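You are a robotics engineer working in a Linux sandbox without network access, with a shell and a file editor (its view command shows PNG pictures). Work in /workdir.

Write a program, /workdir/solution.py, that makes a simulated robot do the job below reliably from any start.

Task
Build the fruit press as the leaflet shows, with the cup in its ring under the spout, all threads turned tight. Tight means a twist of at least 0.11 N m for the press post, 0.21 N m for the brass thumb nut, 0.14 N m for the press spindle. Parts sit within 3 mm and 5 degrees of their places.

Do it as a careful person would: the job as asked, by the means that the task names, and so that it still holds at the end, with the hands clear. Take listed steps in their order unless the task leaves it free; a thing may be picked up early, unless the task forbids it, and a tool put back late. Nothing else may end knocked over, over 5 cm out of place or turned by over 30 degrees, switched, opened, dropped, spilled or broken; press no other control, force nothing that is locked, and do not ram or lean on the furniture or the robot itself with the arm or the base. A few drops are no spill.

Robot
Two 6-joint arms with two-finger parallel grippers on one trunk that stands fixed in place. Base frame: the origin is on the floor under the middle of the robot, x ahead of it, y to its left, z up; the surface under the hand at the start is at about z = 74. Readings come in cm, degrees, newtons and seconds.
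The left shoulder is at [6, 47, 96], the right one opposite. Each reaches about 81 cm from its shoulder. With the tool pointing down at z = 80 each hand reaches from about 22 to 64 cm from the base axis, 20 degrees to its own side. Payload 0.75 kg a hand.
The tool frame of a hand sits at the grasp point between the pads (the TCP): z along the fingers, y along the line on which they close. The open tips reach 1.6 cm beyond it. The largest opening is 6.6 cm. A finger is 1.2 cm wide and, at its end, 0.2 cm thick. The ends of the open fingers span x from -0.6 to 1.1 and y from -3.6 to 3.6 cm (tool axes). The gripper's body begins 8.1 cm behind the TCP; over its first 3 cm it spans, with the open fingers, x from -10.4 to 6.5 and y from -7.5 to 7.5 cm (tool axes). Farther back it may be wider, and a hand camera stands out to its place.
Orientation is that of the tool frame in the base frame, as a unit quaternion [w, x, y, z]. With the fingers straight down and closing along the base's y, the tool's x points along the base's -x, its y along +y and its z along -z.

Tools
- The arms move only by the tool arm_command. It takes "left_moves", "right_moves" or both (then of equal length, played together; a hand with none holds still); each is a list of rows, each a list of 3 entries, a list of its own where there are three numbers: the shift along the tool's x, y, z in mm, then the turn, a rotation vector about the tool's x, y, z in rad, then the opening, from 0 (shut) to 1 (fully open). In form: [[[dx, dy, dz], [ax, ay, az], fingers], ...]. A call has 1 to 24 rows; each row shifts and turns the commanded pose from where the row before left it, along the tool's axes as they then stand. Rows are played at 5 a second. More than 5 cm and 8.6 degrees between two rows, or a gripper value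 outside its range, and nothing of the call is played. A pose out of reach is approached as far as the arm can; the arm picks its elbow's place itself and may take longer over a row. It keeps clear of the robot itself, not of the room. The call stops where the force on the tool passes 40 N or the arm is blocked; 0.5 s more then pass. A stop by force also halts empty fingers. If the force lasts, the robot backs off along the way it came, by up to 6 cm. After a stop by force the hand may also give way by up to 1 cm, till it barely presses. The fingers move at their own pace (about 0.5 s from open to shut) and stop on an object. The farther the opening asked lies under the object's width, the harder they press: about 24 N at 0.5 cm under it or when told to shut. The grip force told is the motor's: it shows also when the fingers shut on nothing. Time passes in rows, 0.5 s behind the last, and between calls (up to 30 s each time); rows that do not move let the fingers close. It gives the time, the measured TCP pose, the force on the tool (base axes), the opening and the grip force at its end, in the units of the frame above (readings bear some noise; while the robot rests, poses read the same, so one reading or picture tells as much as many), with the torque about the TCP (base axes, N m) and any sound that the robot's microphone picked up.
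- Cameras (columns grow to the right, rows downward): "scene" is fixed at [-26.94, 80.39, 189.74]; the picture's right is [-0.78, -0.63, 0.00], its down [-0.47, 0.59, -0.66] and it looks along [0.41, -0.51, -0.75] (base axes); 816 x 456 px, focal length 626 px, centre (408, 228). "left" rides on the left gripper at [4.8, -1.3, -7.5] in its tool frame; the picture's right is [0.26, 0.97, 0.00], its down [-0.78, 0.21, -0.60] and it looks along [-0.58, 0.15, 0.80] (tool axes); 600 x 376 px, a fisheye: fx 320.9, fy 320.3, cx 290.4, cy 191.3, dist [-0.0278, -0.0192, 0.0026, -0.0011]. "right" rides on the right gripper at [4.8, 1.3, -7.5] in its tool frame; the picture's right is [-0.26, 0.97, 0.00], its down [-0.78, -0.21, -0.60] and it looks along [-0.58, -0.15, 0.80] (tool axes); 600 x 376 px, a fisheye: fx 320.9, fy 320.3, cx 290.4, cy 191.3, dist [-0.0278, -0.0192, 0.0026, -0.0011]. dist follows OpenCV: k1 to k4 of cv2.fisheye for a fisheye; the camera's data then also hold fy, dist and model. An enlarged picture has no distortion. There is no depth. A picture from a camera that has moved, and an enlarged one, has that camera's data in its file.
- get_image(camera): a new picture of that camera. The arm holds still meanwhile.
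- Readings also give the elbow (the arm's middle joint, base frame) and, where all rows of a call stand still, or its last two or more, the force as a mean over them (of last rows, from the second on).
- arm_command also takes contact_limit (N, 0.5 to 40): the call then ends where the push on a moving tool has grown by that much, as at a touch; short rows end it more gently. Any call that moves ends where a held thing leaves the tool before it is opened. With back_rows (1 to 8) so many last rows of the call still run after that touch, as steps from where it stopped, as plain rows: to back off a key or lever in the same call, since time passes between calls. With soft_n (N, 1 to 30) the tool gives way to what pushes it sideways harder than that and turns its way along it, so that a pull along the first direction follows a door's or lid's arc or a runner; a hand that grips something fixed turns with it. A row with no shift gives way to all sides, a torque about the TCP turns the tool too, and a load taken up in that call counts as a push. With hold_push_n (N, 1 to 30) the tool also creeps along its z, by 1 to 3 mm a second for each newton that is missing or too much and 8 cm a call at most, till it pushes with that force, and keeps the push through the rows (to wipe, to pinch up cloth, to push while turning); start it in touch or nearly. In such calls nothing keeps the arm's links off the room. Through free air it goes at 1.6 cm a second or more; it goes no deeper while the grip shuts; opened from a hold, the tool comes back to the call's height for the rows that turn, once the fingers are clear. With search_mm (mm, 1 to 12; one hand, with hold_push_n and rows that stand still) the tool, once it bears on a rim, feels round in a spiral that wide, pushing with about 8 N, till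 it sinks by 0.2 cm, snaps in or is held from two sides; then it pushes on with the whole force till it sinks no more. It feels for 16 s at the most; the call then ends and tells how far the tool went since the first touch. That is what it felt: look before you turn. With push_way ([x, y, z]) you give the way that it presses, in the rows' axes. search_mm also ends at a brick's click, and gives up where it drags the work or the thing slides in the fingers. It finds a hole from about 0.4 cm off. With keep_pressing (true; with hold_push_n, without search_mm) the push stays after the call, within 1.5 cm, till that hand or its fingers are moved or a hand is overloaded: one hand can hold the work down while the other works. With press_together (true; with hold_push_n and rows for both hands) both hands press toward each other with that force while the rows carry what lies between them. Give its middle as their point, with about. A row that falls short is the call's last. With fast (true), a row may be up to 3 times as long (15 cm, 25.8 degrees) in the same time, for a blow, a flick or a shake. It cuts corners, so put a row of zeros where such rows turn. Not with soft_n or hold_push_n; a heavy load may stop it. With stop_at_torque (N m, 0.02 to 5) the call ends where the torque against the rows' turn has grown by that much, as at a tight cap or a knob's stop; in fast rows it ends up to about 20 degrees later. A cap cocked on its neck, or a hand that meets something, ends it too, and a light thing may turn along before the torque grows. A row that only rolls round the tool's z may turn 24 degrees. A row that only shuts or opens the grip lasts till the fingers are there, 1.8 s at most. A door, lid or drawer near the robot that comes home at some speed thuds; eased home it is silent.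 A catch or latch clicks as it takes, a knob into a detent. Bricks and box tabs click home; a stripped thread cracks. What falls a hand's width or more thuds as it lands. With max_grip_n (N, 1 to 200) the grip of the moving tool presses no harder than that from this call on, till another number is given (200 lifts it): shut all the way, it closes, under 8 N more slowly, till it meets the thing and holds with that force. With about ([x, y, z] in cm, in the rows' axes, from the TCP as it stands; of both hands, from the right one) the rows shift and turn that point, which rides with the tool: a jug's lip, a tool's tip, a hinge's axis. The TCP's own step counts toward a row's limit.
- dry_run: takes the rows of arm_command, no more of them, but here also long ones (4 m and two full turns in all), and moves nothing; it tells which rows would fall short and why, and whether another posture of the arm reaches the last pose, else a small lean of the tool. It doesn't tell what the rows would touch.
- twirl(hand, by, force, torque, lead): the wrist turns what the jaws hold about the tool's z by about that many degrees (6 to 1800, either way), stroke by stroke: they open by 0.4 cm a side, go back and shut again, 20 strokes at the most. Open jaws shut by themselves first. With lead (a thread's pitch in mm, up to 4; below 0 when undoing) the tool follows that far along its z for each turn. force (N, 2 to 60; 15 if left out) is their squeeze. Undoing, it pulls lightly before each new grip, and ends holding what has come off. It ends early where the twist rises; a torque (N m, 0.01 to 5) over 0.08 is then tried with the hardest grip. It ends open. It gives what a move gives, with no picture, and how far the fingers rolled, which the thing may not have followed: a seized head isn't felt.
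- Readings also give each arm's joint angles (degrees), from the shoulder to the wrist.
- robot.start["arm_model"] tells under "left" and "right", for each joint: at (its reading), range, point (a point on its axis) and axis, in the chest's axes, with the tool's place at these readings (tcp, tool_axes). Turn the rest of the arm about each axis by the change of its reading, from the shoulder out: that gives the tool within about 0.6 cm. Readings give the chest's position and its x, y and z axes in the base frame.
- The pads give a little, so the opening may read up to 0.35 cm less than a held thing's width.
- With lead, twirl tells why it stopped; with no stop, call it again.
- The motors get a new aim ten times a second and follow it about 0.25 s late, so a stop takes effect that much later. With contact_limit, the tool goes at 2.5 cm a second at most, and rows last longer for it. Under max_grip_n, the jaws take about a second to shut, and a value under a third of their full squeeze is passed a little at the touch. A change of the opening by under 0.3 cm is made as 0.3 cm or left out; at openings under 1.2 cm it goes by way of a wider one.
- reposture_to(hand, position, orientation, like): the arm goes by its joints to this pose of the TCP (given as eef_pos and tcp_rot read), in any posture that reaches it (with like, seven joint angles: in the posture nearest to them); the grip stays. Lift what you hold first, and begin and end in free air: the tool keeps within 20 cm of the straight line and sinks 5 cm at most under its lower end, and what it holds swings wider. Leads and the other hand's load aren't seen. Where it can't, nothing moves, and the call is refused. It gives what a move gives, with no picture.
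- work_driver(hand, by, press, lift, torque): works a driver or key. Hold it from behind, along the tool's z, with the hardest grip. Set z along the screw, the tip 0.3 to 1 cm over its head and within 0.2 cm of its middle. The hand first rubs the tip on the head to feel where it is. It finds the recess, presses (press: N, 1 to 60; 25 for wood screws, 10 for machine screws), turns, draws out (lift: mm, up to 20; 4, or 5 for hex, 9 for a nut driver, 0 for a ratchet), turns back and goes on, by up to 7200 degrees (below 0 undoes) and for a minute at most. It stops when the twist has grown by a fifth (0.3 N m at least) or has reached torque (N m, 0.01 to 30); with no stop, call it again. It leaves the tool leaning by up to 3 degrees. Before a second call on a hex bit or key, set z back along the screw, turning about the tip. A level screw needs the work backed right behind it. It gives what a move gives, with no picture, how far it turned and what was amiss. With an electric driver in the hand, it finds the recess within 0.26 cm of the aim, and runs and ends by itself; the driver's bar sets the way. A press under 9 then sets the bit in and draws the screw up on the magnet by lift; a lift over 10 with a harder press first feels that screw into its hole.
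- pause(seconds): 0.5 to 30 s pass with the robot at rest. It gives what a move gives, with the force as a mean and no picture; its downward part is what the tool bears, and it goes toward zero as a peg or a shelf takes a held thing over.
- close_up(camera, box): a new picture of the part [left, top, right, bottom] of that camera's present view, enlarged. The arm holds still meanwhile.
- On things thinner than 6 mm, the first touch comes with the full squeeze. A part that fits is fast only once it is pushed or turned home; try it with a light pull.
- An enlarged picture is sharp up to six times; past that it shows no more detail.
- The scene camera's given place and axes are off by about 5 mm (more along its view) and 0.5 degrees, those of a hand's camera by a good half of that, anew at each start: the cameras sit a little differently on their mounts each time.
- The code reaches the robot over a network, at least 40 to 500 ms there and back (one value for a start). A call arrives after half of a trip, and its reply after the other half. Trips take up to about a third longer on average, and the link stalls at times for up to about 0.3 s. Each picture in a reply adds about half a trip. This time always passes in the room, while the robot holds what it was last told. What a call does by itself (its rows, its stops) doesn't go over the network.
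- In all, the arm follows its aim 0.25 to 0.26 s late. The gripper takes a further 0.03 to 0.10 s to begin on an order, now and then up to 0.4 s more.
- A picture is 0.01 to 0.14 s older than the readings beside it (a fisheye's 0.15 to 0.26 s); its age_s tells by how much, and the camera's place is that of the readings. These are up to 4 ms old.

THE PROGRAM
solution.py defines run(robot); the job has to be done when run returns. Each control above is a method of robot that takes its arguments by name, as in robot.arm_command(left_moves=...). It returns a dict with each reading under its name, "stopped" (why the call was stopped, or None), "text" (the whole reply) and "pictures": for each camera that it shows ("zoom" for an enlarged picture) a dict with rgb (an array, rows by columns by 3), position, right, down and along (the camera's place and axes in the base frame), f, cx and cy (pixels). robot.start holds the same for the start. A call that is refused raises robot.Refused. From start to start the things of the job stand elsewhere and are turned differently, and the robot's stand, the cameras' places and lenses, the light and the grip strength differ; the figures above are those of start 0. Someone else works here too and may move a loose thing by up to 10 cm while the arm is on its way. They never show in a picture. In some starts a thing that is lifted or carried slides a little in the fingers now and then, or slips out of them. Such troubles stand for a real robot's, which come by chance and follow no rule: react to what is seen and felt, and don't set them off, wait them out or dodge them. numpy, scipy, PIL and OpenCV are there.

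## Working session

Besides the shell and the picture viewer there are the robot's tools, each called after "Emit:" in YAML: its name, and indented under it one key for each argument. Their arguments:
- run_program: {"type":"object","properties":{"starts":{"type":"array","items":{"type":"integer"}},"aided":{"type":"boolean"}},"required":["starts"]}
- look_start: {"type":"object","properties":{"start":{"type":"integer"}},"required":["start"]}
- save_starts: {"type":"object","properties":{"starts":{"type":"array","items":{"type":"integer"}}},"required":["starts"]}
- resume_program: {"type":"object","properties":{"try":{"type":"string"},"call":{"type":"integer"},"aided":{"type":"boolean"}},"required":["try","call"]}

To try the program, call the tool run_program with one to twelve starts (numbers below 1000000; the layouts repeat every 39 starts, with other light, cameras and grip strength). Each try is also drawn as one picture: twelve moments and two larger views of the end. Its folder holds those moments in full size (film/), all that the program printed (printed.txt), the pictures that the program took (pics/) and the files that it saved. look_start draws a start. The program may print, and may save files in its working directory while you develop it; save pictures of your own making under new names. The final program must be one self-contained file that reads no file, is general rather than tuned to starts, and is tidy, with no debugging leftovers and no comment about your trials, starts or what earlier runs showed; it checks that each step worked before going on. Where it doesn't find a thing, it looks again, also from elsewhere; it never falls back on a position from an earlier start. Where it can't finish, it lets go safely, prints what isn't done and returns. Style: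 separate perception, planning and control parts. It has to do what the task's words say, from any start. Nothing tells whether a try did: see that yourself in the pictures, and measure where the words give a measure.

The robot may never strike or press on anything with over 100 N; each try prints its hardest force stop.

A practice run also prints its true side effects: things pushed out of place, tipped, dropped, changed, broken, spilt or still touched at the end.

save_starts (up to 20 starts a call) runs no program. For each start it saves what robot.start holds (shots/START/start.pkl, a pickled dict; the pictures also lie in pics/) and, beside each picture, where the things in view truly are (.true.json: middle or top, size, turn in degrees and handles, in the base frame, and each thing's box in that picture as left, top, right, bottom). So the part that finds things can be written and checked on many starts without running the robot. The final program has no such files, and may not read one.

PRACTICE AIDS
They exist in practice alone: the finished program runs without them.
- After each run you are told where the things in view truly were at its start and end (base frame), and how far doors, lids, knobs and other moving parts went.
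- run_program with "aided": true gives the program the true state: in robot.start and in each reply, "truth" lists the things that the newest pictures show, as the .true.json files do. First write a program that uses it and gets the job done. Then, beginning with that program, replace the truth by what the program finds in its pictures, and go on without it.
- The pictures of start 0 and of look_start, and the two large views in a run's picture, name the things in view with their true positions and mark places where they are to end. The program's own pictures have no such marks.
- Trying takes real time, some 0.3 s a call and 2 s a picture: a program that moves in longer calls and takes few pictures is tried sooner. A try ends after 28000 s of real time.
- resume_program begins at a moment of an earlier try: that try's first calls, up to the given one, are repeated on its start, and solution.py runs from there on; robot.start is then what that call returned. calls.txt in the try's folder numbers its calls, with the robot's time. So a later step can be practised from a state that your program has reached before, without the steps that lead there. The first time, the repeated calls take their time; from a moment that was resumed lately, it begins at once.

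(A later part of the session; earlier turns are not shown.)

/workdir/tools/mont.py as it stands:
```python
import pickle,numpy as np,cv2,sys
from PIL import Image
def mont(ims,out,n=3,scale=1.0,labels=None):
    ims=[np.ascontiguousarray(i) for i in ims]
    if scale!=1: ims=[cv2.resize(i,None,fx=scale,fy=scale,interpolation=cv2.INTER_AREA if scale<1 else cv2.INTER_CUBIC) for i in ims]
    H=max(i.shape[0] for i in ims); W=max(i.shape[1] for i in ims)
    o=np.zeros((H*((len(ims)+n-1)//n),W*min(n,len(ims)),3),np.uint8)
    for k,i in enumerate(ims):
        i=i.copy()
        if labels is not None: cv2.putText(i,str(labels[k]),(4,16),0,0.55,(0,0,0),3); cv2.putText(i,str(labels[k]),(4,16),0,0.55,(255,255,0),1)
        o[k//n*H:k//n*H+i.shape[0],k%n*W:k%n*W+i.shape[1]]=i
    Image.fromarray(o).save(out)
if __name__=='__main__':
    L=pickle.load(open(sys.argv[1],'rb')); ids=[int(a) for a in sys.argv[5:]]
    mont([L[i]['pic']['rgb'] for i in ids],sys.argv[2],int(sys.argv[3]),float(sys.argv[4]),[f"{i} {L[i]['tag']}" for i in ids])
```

```bash
cd /workdir; ls; ls dev tools runs; wc -l dev/*.py tools/*.py
```

```text
dev
pics
runs
shots
solution.py
start0
tools
view
dev:
Ms.pkl
a.txt
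e1.py
e2.py
e3.py
fit_cup.pkl
fit_hoop.pkl
fit_rack.pkl
fit_ram.pkl
fit_stave.pkl
fit_yoke.pkl
k0.py
m0.py
m_base.py
m_parts.py
t1.py
t2.py
t3.py
t4.py

runs:
003_start2
004_start2
005_start34
006_start34
007_start11
007_start22

tools:
ba0.py
basepos.py
kin0.py
mont.py
ortho.py
sheet.py
   11 dev/e1.py
   29 dev/e2.py
   15 dev/e3.py
   68 dev/k0.py
  109 dev/m0.py
   38 dev/m_base.py
   69 dev/m_parts.py
    8 dev/t1.py
   25 dev/t2.py
    7 dev/t3.py
   21 dev/t4.py
   27 tools/ba0.py
   13 tools/basepos.py
   28 tools/kin0.py
   15 tools/mont.py
   25 tools/ortho.py
   14 tools/sheet.py
  522 total
```

```bash
cd /workdir; cat dev/k0.py; cat dev/m0.py
```

```text
import numpy as np, time, pickle, cv2
from scipy.spatial.transform import Rotation
def rot(v): return Rotation.from_rotvec(v).as_matrix()
def rotvec(M): return Rotation.from_matrix(M).as_rotvec()
def rx(d): return rot([np.radians(d),0,0])
def ry(d): return rot([0,np.radians(d),0])
def rz(d): return rot([0,0,np.radians(d)])
def frame(p=(0,0,0),R=np.eye(3)):
    T=np.eye(4); T[:3,:3]=R; T[:3,3]=p; return T
inv=np.linalg.inv
SIDE={'left':1,'right':-1}
L1,L2,L3,BEND=30.594,30.0,19.97,11.31
def fk(h,q):
    s=SIDE[h]; W=rz(-s*q[0])
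    p=np.array([6,47*s,96.])+W@ry(q[1]+BEND)@[0,0,L1]
    Q=W@ry(q[1]+q[2]); p=p+Q[:,2]*L2
    Q=Q@rz(-s*q[3])@ry(q[4]); p=p+Q[:,2]*L3
    return frame(p,Q@rz(-s*q[5]))
def ik(h,T):
    s=SIDE[h]; w=T[:3,3]-L3*T[:3,2]-[6,47*s,96.]
    az=np.degrees(np.arctan2(w[1],w[0])); r=np.hypot(w[0],w[1]); d=np.hypot(r,w[2])
    c=(d*d-L1*L1-L2*L2)/(2*L1*L2)
    if c>1: return None
    e=np.arccos(c); a=np.arctan2(r,w[2])-np.arctan2(L2*np.sin(e),L1+L2*np.cos(e))
    q1=np.degrees(a)-BEND; q2=np.degrees(e)+BEND
    M=(rz(az)@ry(q1+q2)).T@T[:3,:3]
    q4=np.degrees(np.arccos(np.clip(M[2,2],-1,1))); q3=np.degrees(np.arctan2(M[1,2],M[0,2])); q5=np.degrees(np.arctan2(M[2,1],-M[2,0]))
    return np.array([-s*az,q1,q2,-s*q3,q4,-s*q5])
def read(r,h):
    q=r[h+'_tcp_rot']; return frame(r[h+'_eef_pos'],Rotation.from_quat([*q[1:],q[0]]).as_matrix())
def joints(r,h): return np.delete(np.array(r[h+'_joint angles']),2)
def tool(p,az=0,tilt=0,roll=0): return frame(p,rz(az)@ry(180-tilt)@rz(roll))
class Arm:
    def __init__(s,robot,h):
        s.robot,s.h=robot,h; s.r=robot.start; s.cmd=read(s.r,h); s.open=1.0; s.log=[]
    def rows(s,Ts):
        out=[]; c=s.cmd
        for T in Ts:
            D=inv(c)@T; out.append([list(map(float,D[:3,3]*10)),list(map(float,rotvec(D[:3,:3]))),s.open]); c=T
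        return out
    def play(s,Ts,**kw):
        for i in range(0,len(Ts),24):
            s.r=s.robot.arm_command(**{s.h+'_moves':s.rows(Ts[i:i+24])},**kw); s.cmd=Ts[i:i+24][-1]
            if s.r['stopped']: print('STOP',s.r['stopped']); break
        return s.r
    def jmove(s,T,step=6):
        a=ik(s.h,s.cmd); b=ik(s.h,T)
        n=1
        while True:
            Ts=[s.cmd]+[fk(s.h,a+(b-a)*k/n) for k in range(1,n+1)]
            if all(np.linalg.norm((inv(A)@B)[:3,3])<4.5 and np.degrees(np.linalg.norm(rotvec((inv(A)@B)[:3,:3])))<8 for A,B in zip(Ts,Ts[1:])): break
            n+=1
        return s.play(Ts[1:])
    def line(s,T,step=2.0,**kw):
        D=inv(s.cmd)@T; v=rotvec(D[:3,:3]); n=int(max(1,np.ceil(np.linalg.norm(D[:3,3])/step),np.ceil(np.degrees(np.linalg.norm(v))/8)))
        return s.play([s.cmd@frame(D[:3,3]*k/n,rot(v*k/n)) for k in range(1,n+1)],**kw)
    @property
    def T(s): return read(s.r,s.h)
    @property
    def q(s): return joints(s.r,s.h)
    def show(s,tag=''):
        qc=ik(s.h,s.cmd)
        print(tag,'t',s.r['t'],'p',s.T[:3,3],'dp',(s.T[:3,3]-s.cmd[:3,3]).round(2),'q',s.q,'dq',(s.q-qc).round(2) if qc is not None else None,'F',s.r[s.h+'_wrist_force'],'w',s.r[s.h+'_gripper_width'],flush=True)
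    def shot(s,box=None,tag=''):
        r=s.robot.close_up(camera=s.h,box=box) if box else s.robot.get_image(camera=s.h)
        p=r['pictures']['zoom' if box else s.h]
        s.log.append(dict(tag=tag,pic=p,T=s.T,q=s.q,cmd=s.cmd.copy(),h=s.h,w=s.r[s.h+'_gripper_width'],F=s.r[s.h+'_wrist_force']))
        return p
"""measuring tool: parametric edge models, bundle adjustment"""
import sys,pickle,numpy as np,cv2
sys.path.insert(0,'/workdir/dev'); sys.path.insert(0,'/workdir/tools')
from k0 import *
from mont import mont
from scipy.optimize import least_squares
class Cam:
    def __init__(s,p):
        R=np.stack([p['right'],p['down'],p['along']],1); U,_,V=np.linalg.svd(R)
        s.T=frame(p['position'],U@V); s.f,s.c=p['f'],np.array([p['cx'],p['cy']])-0.5; s.rgb=p['rgb']
        s.im=cv2.GaussianBlur(p['rgb'].astype(np.float32),(0,0),0.8)
    def proj(s,M,P):
        X=P@M[:3,:3].T+M[:3,3]; return X[:,:2]/X[:,2:]*s.f+s.c
def prism(poly,z0,z1):
    poly=np.array(poly,float); e=np.roll(poly,-1,0)-poly; n=np.stack([e[:,1],-e[:,0],0*e[:,0]],1); n/=np.linalg.norm(n,axis=1)[:,None]
    H=np.c_[n,-(n[:,:2]*poly).sum(1)]
    if (H@[*poly.mean(0),0,1]).max()>0: H=-H
    return np.vstack([H,[0,0,1,-z1],[0,0,-1,z0]])
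def rect(x0,x1,y0,y1): return np.array([[x0,y0],[x1,y0],[x1,y1],[x0,y1]],float)
def ngon(r,n,c=(0,0),a0=0):
    a=np.radians(a0)+np.arange(n)*2*np.pi/n; return np.c_[np.cos(a),np.sin(a)]*r+c
def rot2(P,d): return P@rz(d)[:2,:2].T
class Model:
    def __init__(s): s.P=[];s.D=[];s.pol=[];s.tag=[];s.solids=[]
    def add(s,P,D,pol,tag): s.P.append(P); s.D.append(D); s.pol+= [pol]*len(P); s.tag+=[tag]*len(P)
    def seg(s,a,b,n=6,pol=0,tag=''):
        a,b=np.array(a,float),np.array(b,float); t=(np.arange(n)+1)[:,None]/(n+1)
        s.add(a+(b-a)*t,np.tile((b-a)/np.linalg.norm(b-a),(n,1)),pol,tag)
    def poly(s,Q,z,n=6,pol=0,tag=''):
        for a,b in zip(Q,np.roll(Q,-1,0)): s.seg([*a,z],[*b,z],n,pol,tag)
    def circ(s,r,z,c=(0,0),n=40,pol=0,a=(0,360),tag='',T=np.eye(4)):
        t=np.radians(a[0]+(a[1]-a[0])*(np.arange(n)+.5)/n)
        s.add(np.c_[c[0]+r*np.cos(t),c[1]+r*np.sin(t),t*0+z]@T[:3,:3].T+T[:3,3],np.c_[-np.sin(t),np.cos(t),t*0]@T[:3,:3].T,pol,tag)
    def cyl(s,eye,r,z0,z1,c=(0,0),n=8,tag='',T=np.eye(4),solid=True):
        e=(inv(T)@[*eye,1])[:3]; v=e[:2]-c; d=np.linalg.norm(v); a=np.arctan2(v[1],v[0]); b=np.arccos(min(r/d,1))
        for sg in (1,-1):
            p=np.array(c)+r*np.array([np.cos(a+sg*b),np.sin(a+sg*b)]); s.seg((T@[*p,z0,1])[:3],(T@[*p,z1,1])[:3],n,0,tag)
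        if solid: s.solids.append(prism(ngon(r,16,c),z0,z1)@inv(T))
    def box(s,Q,z0,z1,n=6,tag='',bottom=True):
        s.poly(Q,z1,n,0,tag); s.solids.append(prism(Q,z0,z1))
        if bottom: s.poly(Q,z0,n,0,tag)
        for p in Q: s.seg([*p,z0],[*p,z1],max(2,n//2),0,tag)
    def done(s): s.P=np.vstack(s.P); s.D=np.vstack(s.D); s.pol=np.array(s.pol); s.tag=np.array(s.tag); return s
def hidden(eye,P,solids):
    h=np.zeros(len(P),bool)
    for H in solids:
        a=H[:,:3]@eye+H[:,3]+0.02; b=(P-eye)@H[:,:3].T
        with np.errstate(all='ignore'): t=-a/b
        h|=np.where(b<0,t,0).max(1).clip(0)<np.where(b>=0,t,1).min(1).clip(None,1)
    return h
def measure(cam,M,m,rng,mask=None):
    eye=inv(M)[:3,3]; uv=cam.proj(M,m.P); t=cam.proj(M,m.P+0.01*m.D)-uv; t/=np.linalg.norm(t,axis=1)[:,None]; n=np.c_[t[:,1],-t[:,0]]
    Hh,W=cam.im.shape[:2]
    ok=~hidden(eye,m.P,m.solids)&(uv>3).all(1)&(uv[:,0]<W-4)&(uv[:,1]<Hh-4)&((m.P@M[2,:3]+M[2,3])>1)
    if mask is not None: ok[ok]&=~mask[uv[ok,1].astype(int),uv[ok,0].astype(int)]
    ss=np.arange(-rng-1,rng+1.01,0.5); pr=0
    for o in (-1.5,0,1.5):
        X=(uv[:,None]+n[:,None]*ss[None,:,None]+t[:,None]*o).astype(np.float32); pr=pr+cv2.remap(cam.im,X[...,0],X[...,1],cv2.INTER_LINEAR,borderMode=cv2.BORDER_REPLICATE)/3
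    g=pr[:,2:]-pr[:,:-2]; ss=ss[1:-1]; r=np.linalg.norm(g,axis=2); r=np.where(m.pol[:,None]*g[...,0]<0,0,r)
    pk=np.zeros_like(r,bool); pk[:,1:-1]=(r[:,1:-1]>=r[:,2:])&(r[:,1:-1]>=r[:,:-2])
    sc=pk*np.sqrt(r)*np.exp(-0.5*(ss/(rng*0.8))**2); k=sc.argmax(1).clip(1,len(ss)-2); i=np.arange(len(k))
    a,b,c=r[i,k-1],r[i,k],r[i,k+1]; off=ss[k]+0.25*(a-c)/np.minimum(a-2*b+c,-1e-6)
    ok&=(b>2.5)&(sc.max(1)>0)
    return ok,uv+n*off.clip(-rng-1,rng+1)[:,None],n,np.minimum(b/10,1)
def coarse(cam,M,m,R=70,angs=(-4,-2,0,2,4)):
    im=cv2.GaussianBlur(cam.im,(0,0),1.8); gx=cv2.Sobel(im,-1,1,0)/8; gy=cv2.Sobel(im,-1,0,1)/8
    best=(-1,)
    vis=~hidden(inv(M)[:3,3],m.P,m.solids); P,D,pol=m.P[vis],m.D[vis],m.pol[vis]
    A=np.arange(16)*np.pi/8; maps=[]
    for a in A:
        g=gx*np.cos(a)+gy*np.sin(a); r=np.linalg.norm(g,axis=2); r=r/(r+4)
        maps.append((np.pad(r,R*2),np.pad(r*np.sign(g[...,0]),R*2)))
    c=P.mean(0)@M[:3,:3].T+M[:3,3]; c/=np.linalg.norm(c)
    dist=np.linalg.norm(P.mean(0)@M[:3,:3].T+M[:3,3])
    for an,sc in [(a,b) for a in angs for b in (-.09,-.06,-.03,0,.03,.06,.09)]:
        M1=frame(c*dist*sc,rot(c*np.radians(an)))@M
        uv=cam.proj(M1,P); t=cam.proj(M1,P+0.01*D)-uv; k=np.round(np.arctan2(-t[:,0],t[:,1])/(np.pi/8)).astype(int)%16
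        S=np.zeros((2*R+1,2*R+1),np.float32)
        for (u,v),kk,p in zip(np.round(uv).astype(int),k,pol):
            if -R<=u<im.shape[1]+R-1 and -R<=v<im.shape[0]+R-1: S+=(p or 1)*maps[kk][int(p!=0)][v+R:v+3*R+1,u+R:u+3*R+1]
        if S.max()>best[0]: j=np.unravel_index(S.argmax(),S.shape); best=(S.max(),M1,np.array([j[1]-R,j[0]-R]))
    _,M1,d=best; c2=np.r_[c[:2]/c[2]+d/cam.f,1]; c2/=np.linalg.norm(c2)
    return frame(R=rot(np.cross(c,c2)))@M1
def delta(x): return frame(x[:3],rot(x[3:6]*0.1))
def bundle(cams,Ms,make,par,free,ranges=(6,4,3,2,2),masks=None,prior=0.05,joint=False):
    par=dict(par); Ms=list(Ms)
    for rng in ranges:
        eyes=[inv(M)[:3,3] for M in Ms]
        for it in range(2):
            N=len(free)+6*len(cams); A=np.zeros((N,N)); B=np.zeros(N); stats=[]
            for i,(cam,M) in enumerate(zip(cams,Ms)):
                m=make(par,eyes[i]); ok,X,n,w=measure(cam,M,m,rng,None if masks is None else masks[i])
                f=lambda M,P:((cam.proj(M,P[ok])-X[ok])*n[ok]).sum(1)
                r=f(M,m.P); J=np.zeros((len(r),N))
                for k,name in enumerate(free): J[:,k]=(f(M,make({**par,name:par[name]+1e-3},eyes[i]).P)-r)/1e-3
                o=len(free)+(0 if joint else 6*i)
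                for k in range(6): J[:,o+k]=(f(M@delta(np.eye(6)[k]*1e-3),m.P)-r)/1e-3
                W=w[ok]/(1+(r/(rng*0.3))**2)**2
                A+=J.T@(J*W[:,None]); B+=J.T@(W*r); stats.append((m.tag[ok],r))
            A+=np.eye(N)*prior; x=-np.linalg.solve(A,B)
            for k,name in enumerate(free): par[name]+=x[k]
            Ms=[M@delta(x[len(free)+(0 if joint else 6*i):][:6]) for i,M in enumerate(Ms)]
    sd=np.sqrt(np.diag(inv(A)))[:len(free)]*0.5
    return par,Ms,stats,dict(zip(free,sd))
def draw(cam,M,m,s=1.0):
    im=cv2.resize(cam.rgb,None,fx=s,fy=s,interpolation=cv2.INTER_CUBIC); v=~hidden(inv(M)[:3,3],m.P,m.solids)
    for u in (cam.proj(M,m.P[v])+0.5)*s-0.5:
        if np.abs(u).max()<5000: cv2.circle(im,tuple(np.round(u*16).astype(int)),12,(0,255,255),-1,cv2.LINE_AA,4)
    return im
```

```bash
cd /workdir; cat dev/m_base.py dev/m_parts.py dev/e2.py dev/t2.py dev/t4.py tools/sheet.py tools/mont.py tools/ortho.py tools/basepos.py; nproc; free -m
```

```text
from m0 import *
par={'Ro': 8.8, 'Ri': 8.458, 'zr': 6.939, 'ao': 6.922, 'ai': 5.096, 's0': 5.434, 's1': 6.484, 'sw': 1.493, 'zs': 7.455, 'zf': 5.612, 'bx0': -15.971, 'bx1': 10.352, 'by': 13.568, 'zb': 1.0, 'rx': -12.346, 'r0': 3.025, 'r1': 3.348, 'ly': 12.463, 'lw': 1.449, 'zl': 6.721, 'sy': 10.9, 'sr': 0.395, 'zt': 8.03, 'spx': -11.42, 'spw': 1.3, 'spi': 0.973, 'zp': 6.598, 'zbot': 4.9, 'scx0': -14.465, 'scx1': 9.2, 'scy': 12.087, 'scr': 0.5, 'zlb': 5.121, 'spz': 5.3}
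def make(p,eye):
    globals().update(p); m=Model(); c=np.cos(np.pi/10)
    m.circ(Ro,zr,n=70,a=(-165,165),tag='Ro'); m.circ(Ri,zr,n=70,a=(-165,165),pol=-1,tag='Ri')
    m.circ(Ro,zbot,n=50,a=(-165,165),tag='bot')
    m.poly(ngon(ao/c,10),zs,6,1,'ao'); m.poly(ngon(ai/c,10),zs,6,-1,'ai'); m.poly(ngon(ai/c,10),zf,4,1,'floor')
    for k in range(10):
        Q=rot2(rect(s0,s1,-sw,sw),18+36*k)
        for j in range(4): m.seg([*Q[j],zs],[*Q[(j+1)%4],zs],(2,6)[j%2],-1,'slot%d'%j)
        t=np.tan(np.pi/10); m.solids.append(prism(rot2(np.array([[ai,-ai*t],[ao,-ao*t],[ao,ao*t],[ai,ai*t]]),18+36*k),zf,zs))
    for k in range(24):
        if k not in (11,12): m.solids.append(prism(np.vstack([ngon(Ri+.08,24)[[k,(k+1)%24]],ngon(Ro,24)[[(k+1)%24,k]]]),zbot,zr))
    m.solids.append(prism(ngon(Ro,24),zbot,zf)); m.solids.append(prism(ngon(6.5,24),zb,zbot))
    m.poly(rect(bx0,bx1,-by,by),zb,20,0,'board')
    m.circ(r0,zb,(rx,0),24,-1,tag='ring0'); m.circ(r1,zb,(rx,0),24,1,tag='ring1')
    for s in (1,-1):
        for e in (1,-1): m.seg([e*lw,s*8.7,zl],[e*lw,s*ly,zl],6,tag='lugs'); m.seg([e*lw,s*8.7,zlb],[e*lw,s*ly,zlb],4,tag='lugb')
        m.seg([-lw,s*ly,zl],[lw,s*ly,zl],5,tag='luge'); m.solids.append(prism(rect(-lw,lw,s*8.3,s*ly),zlb,zl))
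        m.circ(sr-.08,zt,(0,s*sy),8,tag='studtop'); m.cyl(eye,sr,zl,zt-.1,(0,s*sy),3,'stud')
        m.seg([-8.7,s*spw,zp],[spx,s*spw,zp],6,tag='spo'); m.seg([-8.7,s*spi,zp],[spx,s*spi,zp],6,tag='spi')
        for x in (scx0,scx1): m.circ(scr,zb+.1,(x,s*scy),8,tag='screw')
    m.seg([spx,-spi,spz],[spx,spi,spz],5,tag='spe')
    m.solids.append(prism(rect(spx,-8,-spw,spw),zbot,spz))
    return m.done()
if __name__=='__main__':
    L=pickle.load(open('/workdir/runs/006_start34/log.pkl','rb'))[:17]
    cams=[Cam(l['pic']) for l in L]; B=frame([39.6,16.2,74])
    Ms=[]
    for c in cams:
        M=inv(c.T)@B; m=make(par,inv(M)[:3,3]); k=np.isin(m.tag,['Ro','Ri','ao','ai','slot1','slot3','spo','lugs','luge'])
        m.P,m.D,m.pol=m.P[k],m.D[k],m.pol[k]; Ms.append(coarse(c,M,m,R=50))
    _,Ms,_,_=bundle(cams,Ms,make,par,[],(10,8,8,6,4,3))
    free=[k for k in par if k not in ('sy','zb')]
    par,Ms,st,sd=bundle(cams,Ms,make,par,free,(4,3,3,2,2))
    print({k:round(float(v),3) for k,v in par.items()}); print([ (len(r),round(float(np.median(abs(r))),2)) for t,r in st])
    pickle.dump((par,Ms,[np.median(abs(r)) for t,r in st]),open('/workdir/dev/Ms.pkl','wb'))
    mont([draw(cams[i],Ms[i],make(par,inv(Ms[i])[:3,3])) for i in (0,8,10,12,14,7)],'/workdir/view/a.png')
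from m0 import *
import m_base
np.set_printoptions(suppress=True,linewidth=200,precision=3)
L=pickle.load(open('/workdir/runs/006_start34/log.pkl','rb'))
def stave(p,eye):
    globals().update(p); m=Model()
    for i in range(5):
        for j in (-1,1):
            c=np.array([(i-2)*px,j*py]); Q=rect(-t,t,-w,w)+c
            m.poly(rect(-t+ch,t-ch,-w+ch,w-ch)+c,top,3,0,'top'); m.poly(Q,top-cz,3,0,'sh')
            for q in Q: m.seg([*q,h],[*q,top-cz],6,0,'v')
            m.solids.append(prism(Q,0,top-cz)); m.solids.append(prism(rect(-t+ch,t-ch,-w+ch,w-ch)+c,0,top))
            m.poly(rect(-st,st,-sw,sw)+c,h,3,0,'slot')
    m.box(rect(-a,a,-b,b),0,h,12,'rack')
    return m.done()
def ram(p,eye):
    globals().update(p); m=Model()
    m.circ(R,h,n=50); m.circ(R,0,n=40); m.cyl(eye,R,0,h,n=2); m.cyl(eye,r,h,zc,n=14); m.circ(r,h,n=10)
    m.circ(rc,zc,n=14); m.circ(rt,top,n=20); m.cyl(eye,rc,zc,top-.05,n=1); return m.done()
def cup(p,eye):
    globals().update(p); m=Model()
    m.circ(R,0,n=30); m.cyl(eye,R,0,zb,n=5,solid=False); m.circ(Rt,top,n=40);m.circ(Ri,top,n=40); m.circ(Rt,zb,n=30)
    for k in range(16): m.solids.append(prism(np.vstack([ngon(Ri+.06,16)[[k,(k+1)%16]],ngon(R,16)[[(k+1)%16,k]]]),0,top))
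    return m.done()
def hoop(p,eye):
    globals().update(p); m=Model()
    m.circ(R,top,n=70); m.circ(R,0,n=60); m.circ(Ri,top,n=60); m.circ(Ri,zf,n=60)
    for k in range(24):
        m.solids.append(prism(np.vstack([ngon(Ri+.06,24)[[k,(k+1)%24]],ngon(R,24)[[(k+1)%24,k]]]),zf,top))
        m.solids.append(prism(np.vstack([ngon(6.7,24)[[k,(k+1)%24]],ngon(R,24)[[(k+1)%24,k]]]),0,top))
    for s in (1,-1): m.box(rect(-ew,ew,s*(R-.1),s*ey),e0,e1,4)
    return m.done()
def yoke(p,eye):
    globals().update(p); m=Model()
    m.box(rect(-l,l,-w,w),0,h,16)
    for s in (1,-1): m.circ(rh,h,(s*hx,0),12)
    m.circ(rb,top,n=24); m.circ(rb,h,n=20); m.circ(ri,top,n=16); m.cyl(eye,rb,h,top,n=1); return m.done()
def rack(p,eye):
    globals().update(p); m=Model()
    m.box(rect(-l,l,-w,w),0,h,14); m.circ(rh,h,n=12)
    for s in (1,-1):
        c=np.array([s*px,0]); m.cyl(eye,r,h,zs,c,12); m.circ(r,h,c,10); m.circ(r,zs,c,12); m.cyl(eye,rs,zs,top-.1,c,4); m.circ(rt,top,c,10)
        c=np.array([s*nx,0]); m.circ(rn,zn,c,24); m.circ(rn,h,c,16); m.circ(rnh,zn,c,10); m.cyl(eye,rn,h,zn,c,2)
    return m.done()
def spindle(p,eye):
    globals().update(p); m=Model()
    m.cyl(eye,r,0.2,z0,n=16); m.circ(r-.1,0,n=10); m.cyl(eye,R,z0+.2,z1-.2,n=6); m.circ(R-ch,z0,n=16); m.circ(R-ch,z1,n=16)
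    T=frame([0,0,zb],ry(90))
    for s in (1,-1): m.cyl(eye,rb,min(s*R,s*l),max(s*R,s*l),n=8,T=T); m.circ(rb-.05,s*l,n=8,T=T)
    return m.done()
JOBS={'stave':(stave,dict(px=4.2,py=2.8,t=.5,w=1.45,ch=.15,cz=.15,top=10.6,h=2.6,st=.6,sw=1.55,a=10.4,b=5.3),['px','top'],frame([42.1,44,74],rz(-92)),range(17,25)),
'ram':(ram,dict(R=4.9,h=1.2,r=1.1,zc=10.9,rc=1.2,rt=1.15,top=11.2),['top'],frame([27.9,40.1,74]),range(21,25)),
'cup':(cup,dict(R=2.7,Rt=2.77,Ri=2.5,zb=3.1,top=3.4),['top'],frame([39.2,63.2,74]),range(25,29)),
'hoop':(hoop,dict(R=7.15,Ri=5.4,top=1.6,zf=1.3,ew=1.0,ey=8.8,e0=0,e1=1.6),['R'],frame([51.4,-10.1,74],rz(174)),[29,30,31,32,40]),
'yoke':(yoke,dict(l=12.4,w=1.5,h=1.6,rh=.5,hx=10.85,rb=1.4,ri=.75,top=2.0),['l'],frame([24.8,-15.2,74],rz(-84)),range(33,41)),
'rack':(rack,dict(l=12.6,w=2.2,h=2.8,rh=.75,px=9.7,r=.9,zs=14.2,rs=.4,rt=.33,top=16.6,nx=4.85,rn=1.5,zn=4.3,rnh=.4),['top'],frame([33.2,-15.7,74],rz(-91)),range(33,41)),
}
if __name__=='__main__':
    for name in sys.argv[1:]:
        make,par,fixed,B,ids=JOBS[name]
        cams=[Cam(L[i]['pic']) for i in ids]; Ms=[]
        for c in cams:
            M=inv(c.T)@B; Ms.append(coarse(c,M,make(par,inv(M)[:3,3]),R=70))
        _,Ms,st,_=bundle(cams,Ms,make,par,[],(10,8,6,4,3),prior=0.5)
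        med=np.array([np.median(abs(r)) for t,r in st]); print(med)
        par,Ms,st,sd=bundle(cams,Ms,make,par,[k for k in par if k not in fixed],(8,6,5,4,3,2,2),prior=0.5)
        print(name,{k:round(float(v),3) for k,v in par.items()}); print([ (len(r),round(float(np.median(abs(r))),2)) for t,r in st])
        pickle.dump((par,Ms,st),open(f'fit_{name}.pkl','wb'))
        mont([draw(c,M,make(par,inv(M)[:3,3])) for c,M in zip(cams,Ms)],f'/workdir/view/{name}.png',4,0.75)
def view(A,target,daz,tilt,dist,roll=0,box=(150,0,450,250),tag='',off=0.0):
    s=SIDE[A.h]; az=np.degrees(np.arctan2(target[1]-47*s,target[0]-6))+daz
    T=tool([0,0,0],az,tilt,roll); T[:3,3]=np.array(target)-T[:3,:3]@[off,0,dist]
    q=ik(A.h,T)
    if q is None or abs(q[5])>170 or q[4]>124 or q[2]>170 or q[1]<-100: print('skip',tag,q); return
    up=A.cmd.copy(); up[2,3]=max(up[2,3],100)
    if ik(A.h,up) is not None and up[2,3]>A.cmd[2,3]: A.line(up,4)
    up=T.copy(); up[2,3]=max(T[2,3],100)
    if ik(A.h,up) is None: up=T
    A.jmove(up)
    if up[2,3]>T[2,3]: A.line(T,3)
    A.robot.pause(seconds=0.5); A.r=A.robot.pause(seconds=0.5)
    A.shot(list(box),tag)
def run(robot):
    L=Arm(robot,'left'); Rr=Arm(robot,'right')
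    Rr.jmove(tool([25,-45,105]))
    c=[37.75,14,81]
    for daz,tilt,dist,roll in [(0,0,14,0),(0,0,14,90),(0,0,14,-90),(0,0,14,160),(0,0,14,-160),(0,0,22,0),(0,20,16,0),(0,40,18,0),(0,40,18,160),(0,40,18,-160),(0,40,18,90),(0,40,18,-90),(60,35,18,0),(-60,35,18,0),(0,0,9,0),(0,0,9,60),(0,-20,16,0)]:
        view(L,c,daz,tilt,dist,roll,box=(110,0,490,250),tag=f'base {daz} {tilt} {dist} {roll}',off=-2)
    for tag,c in [('stave',[42,44,82]),('ram',[27.9,40.1,81]),('cup',[39.2,63.2,76])]:
        for daz,tilt,dist,roll in [(0,0,14,0),(0,0,14,90),(60,25,14,0),(-60,25,14,0)]:
            view(L,c,daz,tilt,dist,roll,tag=tag,off=-2)
    L.line(frame(L.cmd[:3,3]*[1,1,0]+[0,0,105],L.cmd[:3,:3])); L.jmove(tool([25,45,105]))
    for tag,c,d in [('hoop',[51.4,-10.1,75],16),('yoke',[24.8,-15.2,76],22),('rack',[33.4,-15.7,82],18),('spindle',[45,-33,75],10)]:
        for daz,tilt,dist,roll in [(0,0,d,0),(0,0,d,90),(0,0,d,-90),(-50,25,d,0)]:
            view(Rr,c,daz,tilt,dist,roll,tag=tag,off=-2,box=(110,0,490,250) if tag!='spindle' else (150,0,450,250))
    view(Rr,[62,-18,85],0,20,20,0,tag='leaf',off=-10,box=(150,50,450,350))
    for b in ([150,50,300,200],[300,50,450,200],[150,170,300,320],[300,170,450,320]): Rr.shot(b,'leaf')
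    pickle.dump(L.log+Rr.log,open('log.pkl','wb'))
from m0 import *
np.set_printoptions(suppress=True,linewidth=200,precision=2)
L=pickle.load(open('/workdir/runs/006_start34/log.pkl','rb'))[:17]
par,Ms,med=pickle.load(open('Ms.pkl','rb'))
ids=[i for i in range(17) if med[i]<0.3]
mount=np.mean([inv(l['T'])@Cam(l['pic']).T for l in L],0); U,_,V=np.linalg.svd(mount[:3,:3]); mount[:3,:3]=U@V; print(np.array2string(mount,precision=4))
def true(x,i):
    M=Ms[i].copy(); M[:3,3]*=x[4]
    return frame(x[:3],rz(x[3]))@inv(M)@inv(mount)
def res(x): return np.concatenate([(true(x,i)[:3,3]-L[i]['T'][:3,3]) for i in ids])
r=least_squares(res,[39.6,16.2,74,0,1]); print(r.x)
x=r.x.copy(); x[3]=0
for i in ids:
    T=true(x,i); Tr=L[i]['T']; D=inv(Tr)@T
    q=ik('left',T)
    print(i,'q',L[i]['q'],'dp',T[:3,3]-Tr[:3,3],'dRw',np.degrees(rotvec(T[:3,:3]@Tr[:3,:3].T)),'dRt',np.degrees(rotvec(D[:3,:3])),'dq',q-L[i]['q'])
# joint offsets + mount error
def res2(x,show=False):
    o=[]
    for i in ids:
        T=true(x[:5],i); P=fk('left',ik('left',L[i]['T'])+x[5:11])@frame(x[11:14],rot(np.radians(x[14:17])))
        D=inv(P)@T; o+=[*D[:3,3],*(np.degrees(rotvec(D[:3,:3]))*0.3)]
    if show: print(np.array(o).reshape(-1,6)/[1,1,1,.3,.3,.3])
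    return np.r_[o,x[5:]*0.02]
r=least_squares(res2,np.r_[x,np.zeros(12)]); print(r.x); res2(r.x,True)
from m_base import *
import m_base
g=float(sys.argv[1]); off=float(sys.argv[2])
np.set_printoptions(suppress=True,linewidth=200,precision=4)
L=pickle.load(open('/workdir/runs/006_start34/log.pkl','rb'))[:17]
par,Ms,med=pickle.load(open('Ms.pkl','rb'))
ids=[i for i in range(17) if med[i]<0.3]
cams=[Cam(L[i]['pic']) for i in ids]
for c in cams: c.im=cv2.GaussianBlur(((c.rgb/128.)**g*128/g).astype(np.float32),(0,0),0.8); c.c+=off
par,Ms,st,sd=bundle(cams,[Ms[i] for i in ids],make,par,[k for k in par if k not in ('sy','zb')],(2,2))
print(g,off,'med',np.mean([np.median(abs(r)) for t,r in st]))
mount=np.mean([inv(l['T'])@Cam(l['pic']).T for l in L],0); U,_,V=np.linalg.svd(mount[:3,:3]); mount[:3,:3]=U@V
def res2(x):
    o=[]
        M=Ms[k].copy(); M[:3,3]*=x[4]
        T=frame(x[:3],rz(x[3]))@inv(M); P=fk('left',ik('left',cams[k].T@inv(mount))+x[5:11])@frame(x[11:14],rot(np.radians(x[14:17])))@mount
        D=inv(P@inv(mount))@T@inv(mount); o+=[*D[:3,3],*(np.degrees(rotvec(D[:3,:3]))*0.3)]
    return np.r_[o,x[5:]*0.01,x[3]]
r=least_squares(res2,np.r_[40,16,74,0,1,np.zeros(12)]); s=r.x[4]; print(r.x,r.fun[:-13].reshape(-1,6).std(0))
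print({k:round(float(v*s if not (k[0]=='z' or k=='spz') else 1.2+(v-1)*s),3) for k,v in par.items()})
import pickle, numpy as np, cv2, sys
from PIL import Image
def load(s): return pickle.load(open(f'/workdir/shots/{s}/start.pkl','rb'))
if __name__=='__main__':
    cam=sys.argv[1]; ids=[int(a) for a in sys.argv[3:]]
    ims=[]
    for s in ids:
        im=load(s)['pictures'][cam]['rgb'].copy()
        if cam=='scene': im=im[:, 100:700].copy()
        cv2.putText(im,str(s),(5,20),0,0.7,(255,255,0),2)
        ims.append(im)
    n=3
    while len(ims)%n: ims.append(ims[0]*0)
    Image.fromarray(np.vstack([np.hstack(ims[i:i+n]) for i in range(0,len(ims),n)])).save(sys.argv[2])
import pickle,numpy as np,cv2,sys
from PIL import Image
def mont(ims,out,n=3,scale=1.0,labels=None):
    ims=[np.ascontiguousarray(i) for i in ims]
    if scale!=1: ims=[cv2.resize(i,None,fx=scale,fy=scale,interpolation=cv2.INTER_AREA if scale<1 else cv2.INTER_CUBIC) for i in ims]
    H=max(i.shape[0] for i in ims); W=max(i.shape[1] for i in ims)
    o=np.zeros((H*((len(ims)+n-1)//n),W*min(n,len(ims)),3),np.uint8)
    for k,i in enumerate(ims):
        i=i.copy()
        if labels is not None: cv2.putText(i,str(labels[k]),(4,16),0,0.55,(0,0,0),3); cv2.putText(i,str(labels[k]),(4,16),0,0.55,(255,255,0),1)
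        o[k//n*H:k//n*H+i.shape[0],k%n*W:k%n*W+i.shape[1]]=i
    Image.fromarray(o).save(out)
if __name__=='__main__':
    L=pickle.load(open(sys.argv[1],'rb')); ids=[int(a) for a in sys.argv[5:]]
    mont([L[i]['pic']['rgb'] for i in ids],sys.argv[2],int(sys.argv[3]),float(sys.argv[4]),[f"{i} {L[i]['tag']}" for i in ids])
import pickle, numpy as np, cv2, sys
from PIL import Image
from sheet import load
def project(p,P):
    d=P-p['position']; x=d@p['right']; y=d@p['down']; z=d@p['along']
    if p.get('model')=='fisheye':
        r=np.hypot(x,y)+1e-9; th=np.arctan2(r,z); k=p['dist']; t2=th*th
        td=th*(1+t2*(k[0]+t2*(k[1]+t2*(k[2]+t2*k[3]))))
        return np.stack([p['cx']+p['f']*td*x/r,p['cy']+p['fy']*td*y/r],-1)
    return np.stack([p['cx']+p['f']*x/z,p['cy']+p['f']*y/z],-1)
def ortho(p,z=74,x0=10,x1=85,y0=-65,y1=70,s=4.5):
    xs=np.arange(x1,x0,-1/s); ys=np.arange(y1,y0,-1/s)
    X,Y=np.meshgrid(xs,ys,indexing='ij')
    uv=project(p,np.stack([X,Y,X*0+z],-1)).astype(np.float32)
    return cv2.remap(p['rgb'],uv[...,0],uv[...,1],cv2.INTER_LINEAR)
if __name__=='__main__':
    cam=sys.argv[1]; ids=[int(a) for a in sys.argv[3:]]
    ims=[]
    for s in ids:
        im=ortho(load(s)['pictures'][cam])
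        cv2.putText(im,str(s),(5,20),0,0.7,(255,255,0),2)
        ims.append(im)
    n=3
    while len(ims)%n: ims.append(ims[0]*0)
    Image.fromarray(np.vstack([np.hstack(ims[i:i+n]) for i in range(0,len(ims),n)])).save(sys.argv[2])
import pickle, numpy as np, cv2
from ortho import *
for s in range(39):
    d=load(s)
    im=ortho(d['pictures']['scene'],z=82,s=4)
    hsv=cv2.cvtColor(im,cv2.COLOR_RGB2HSV)
    red=(((hsv[...,0]<6)|(hsv[...,0]>170))&(hsv[...,1]>110)).astype(np.float32)
    k=np.zeros((71,71),np.float32); cv2.circle(k,(35,35),34,1,-1)
    sc=cv2.filter2D(red,-1,k); i,j=np.unravel_index(sc.argmax(),sc.shape)
    c=np.array([85-i/4,70-j/4])
    m=d['arm_model']
    L=np.array(m['left']['point'][1]);Rr=np.array(m['right']['point'][1])
    print(s,c,round(sc.max()/k.sum(),2),L,Rr,'dist L %.1f R %.1f'%(np.linalg.norm(c-L[:2]),np.linalg.norm(c-Rr[:2])),d['pictures']['scene']['position'],d['chest position'][2])
2
               total        used        free      shared  buff/cache   available
Mem:            3984         320        3528          13         356        3663
Swap:              0           0           0
```

View /workdir/start0/pics/000_scene.png

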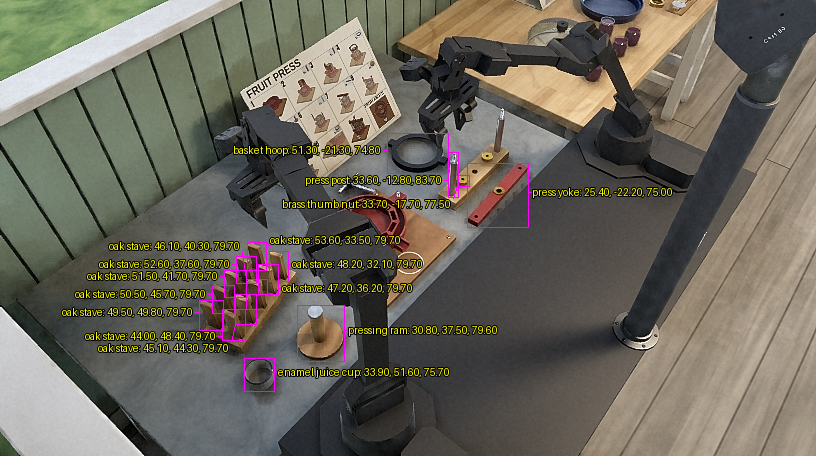

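```bash
cd /workdir; export OMP_NUM_THREADS=1 OPENBLAS_NUM_THREADS=1; python tools/mont.py runs/006_start34/log.pkl view/a.png 3 0.85 7 12 19 23 27 32 36 40 44
```

```text
(no output)
```

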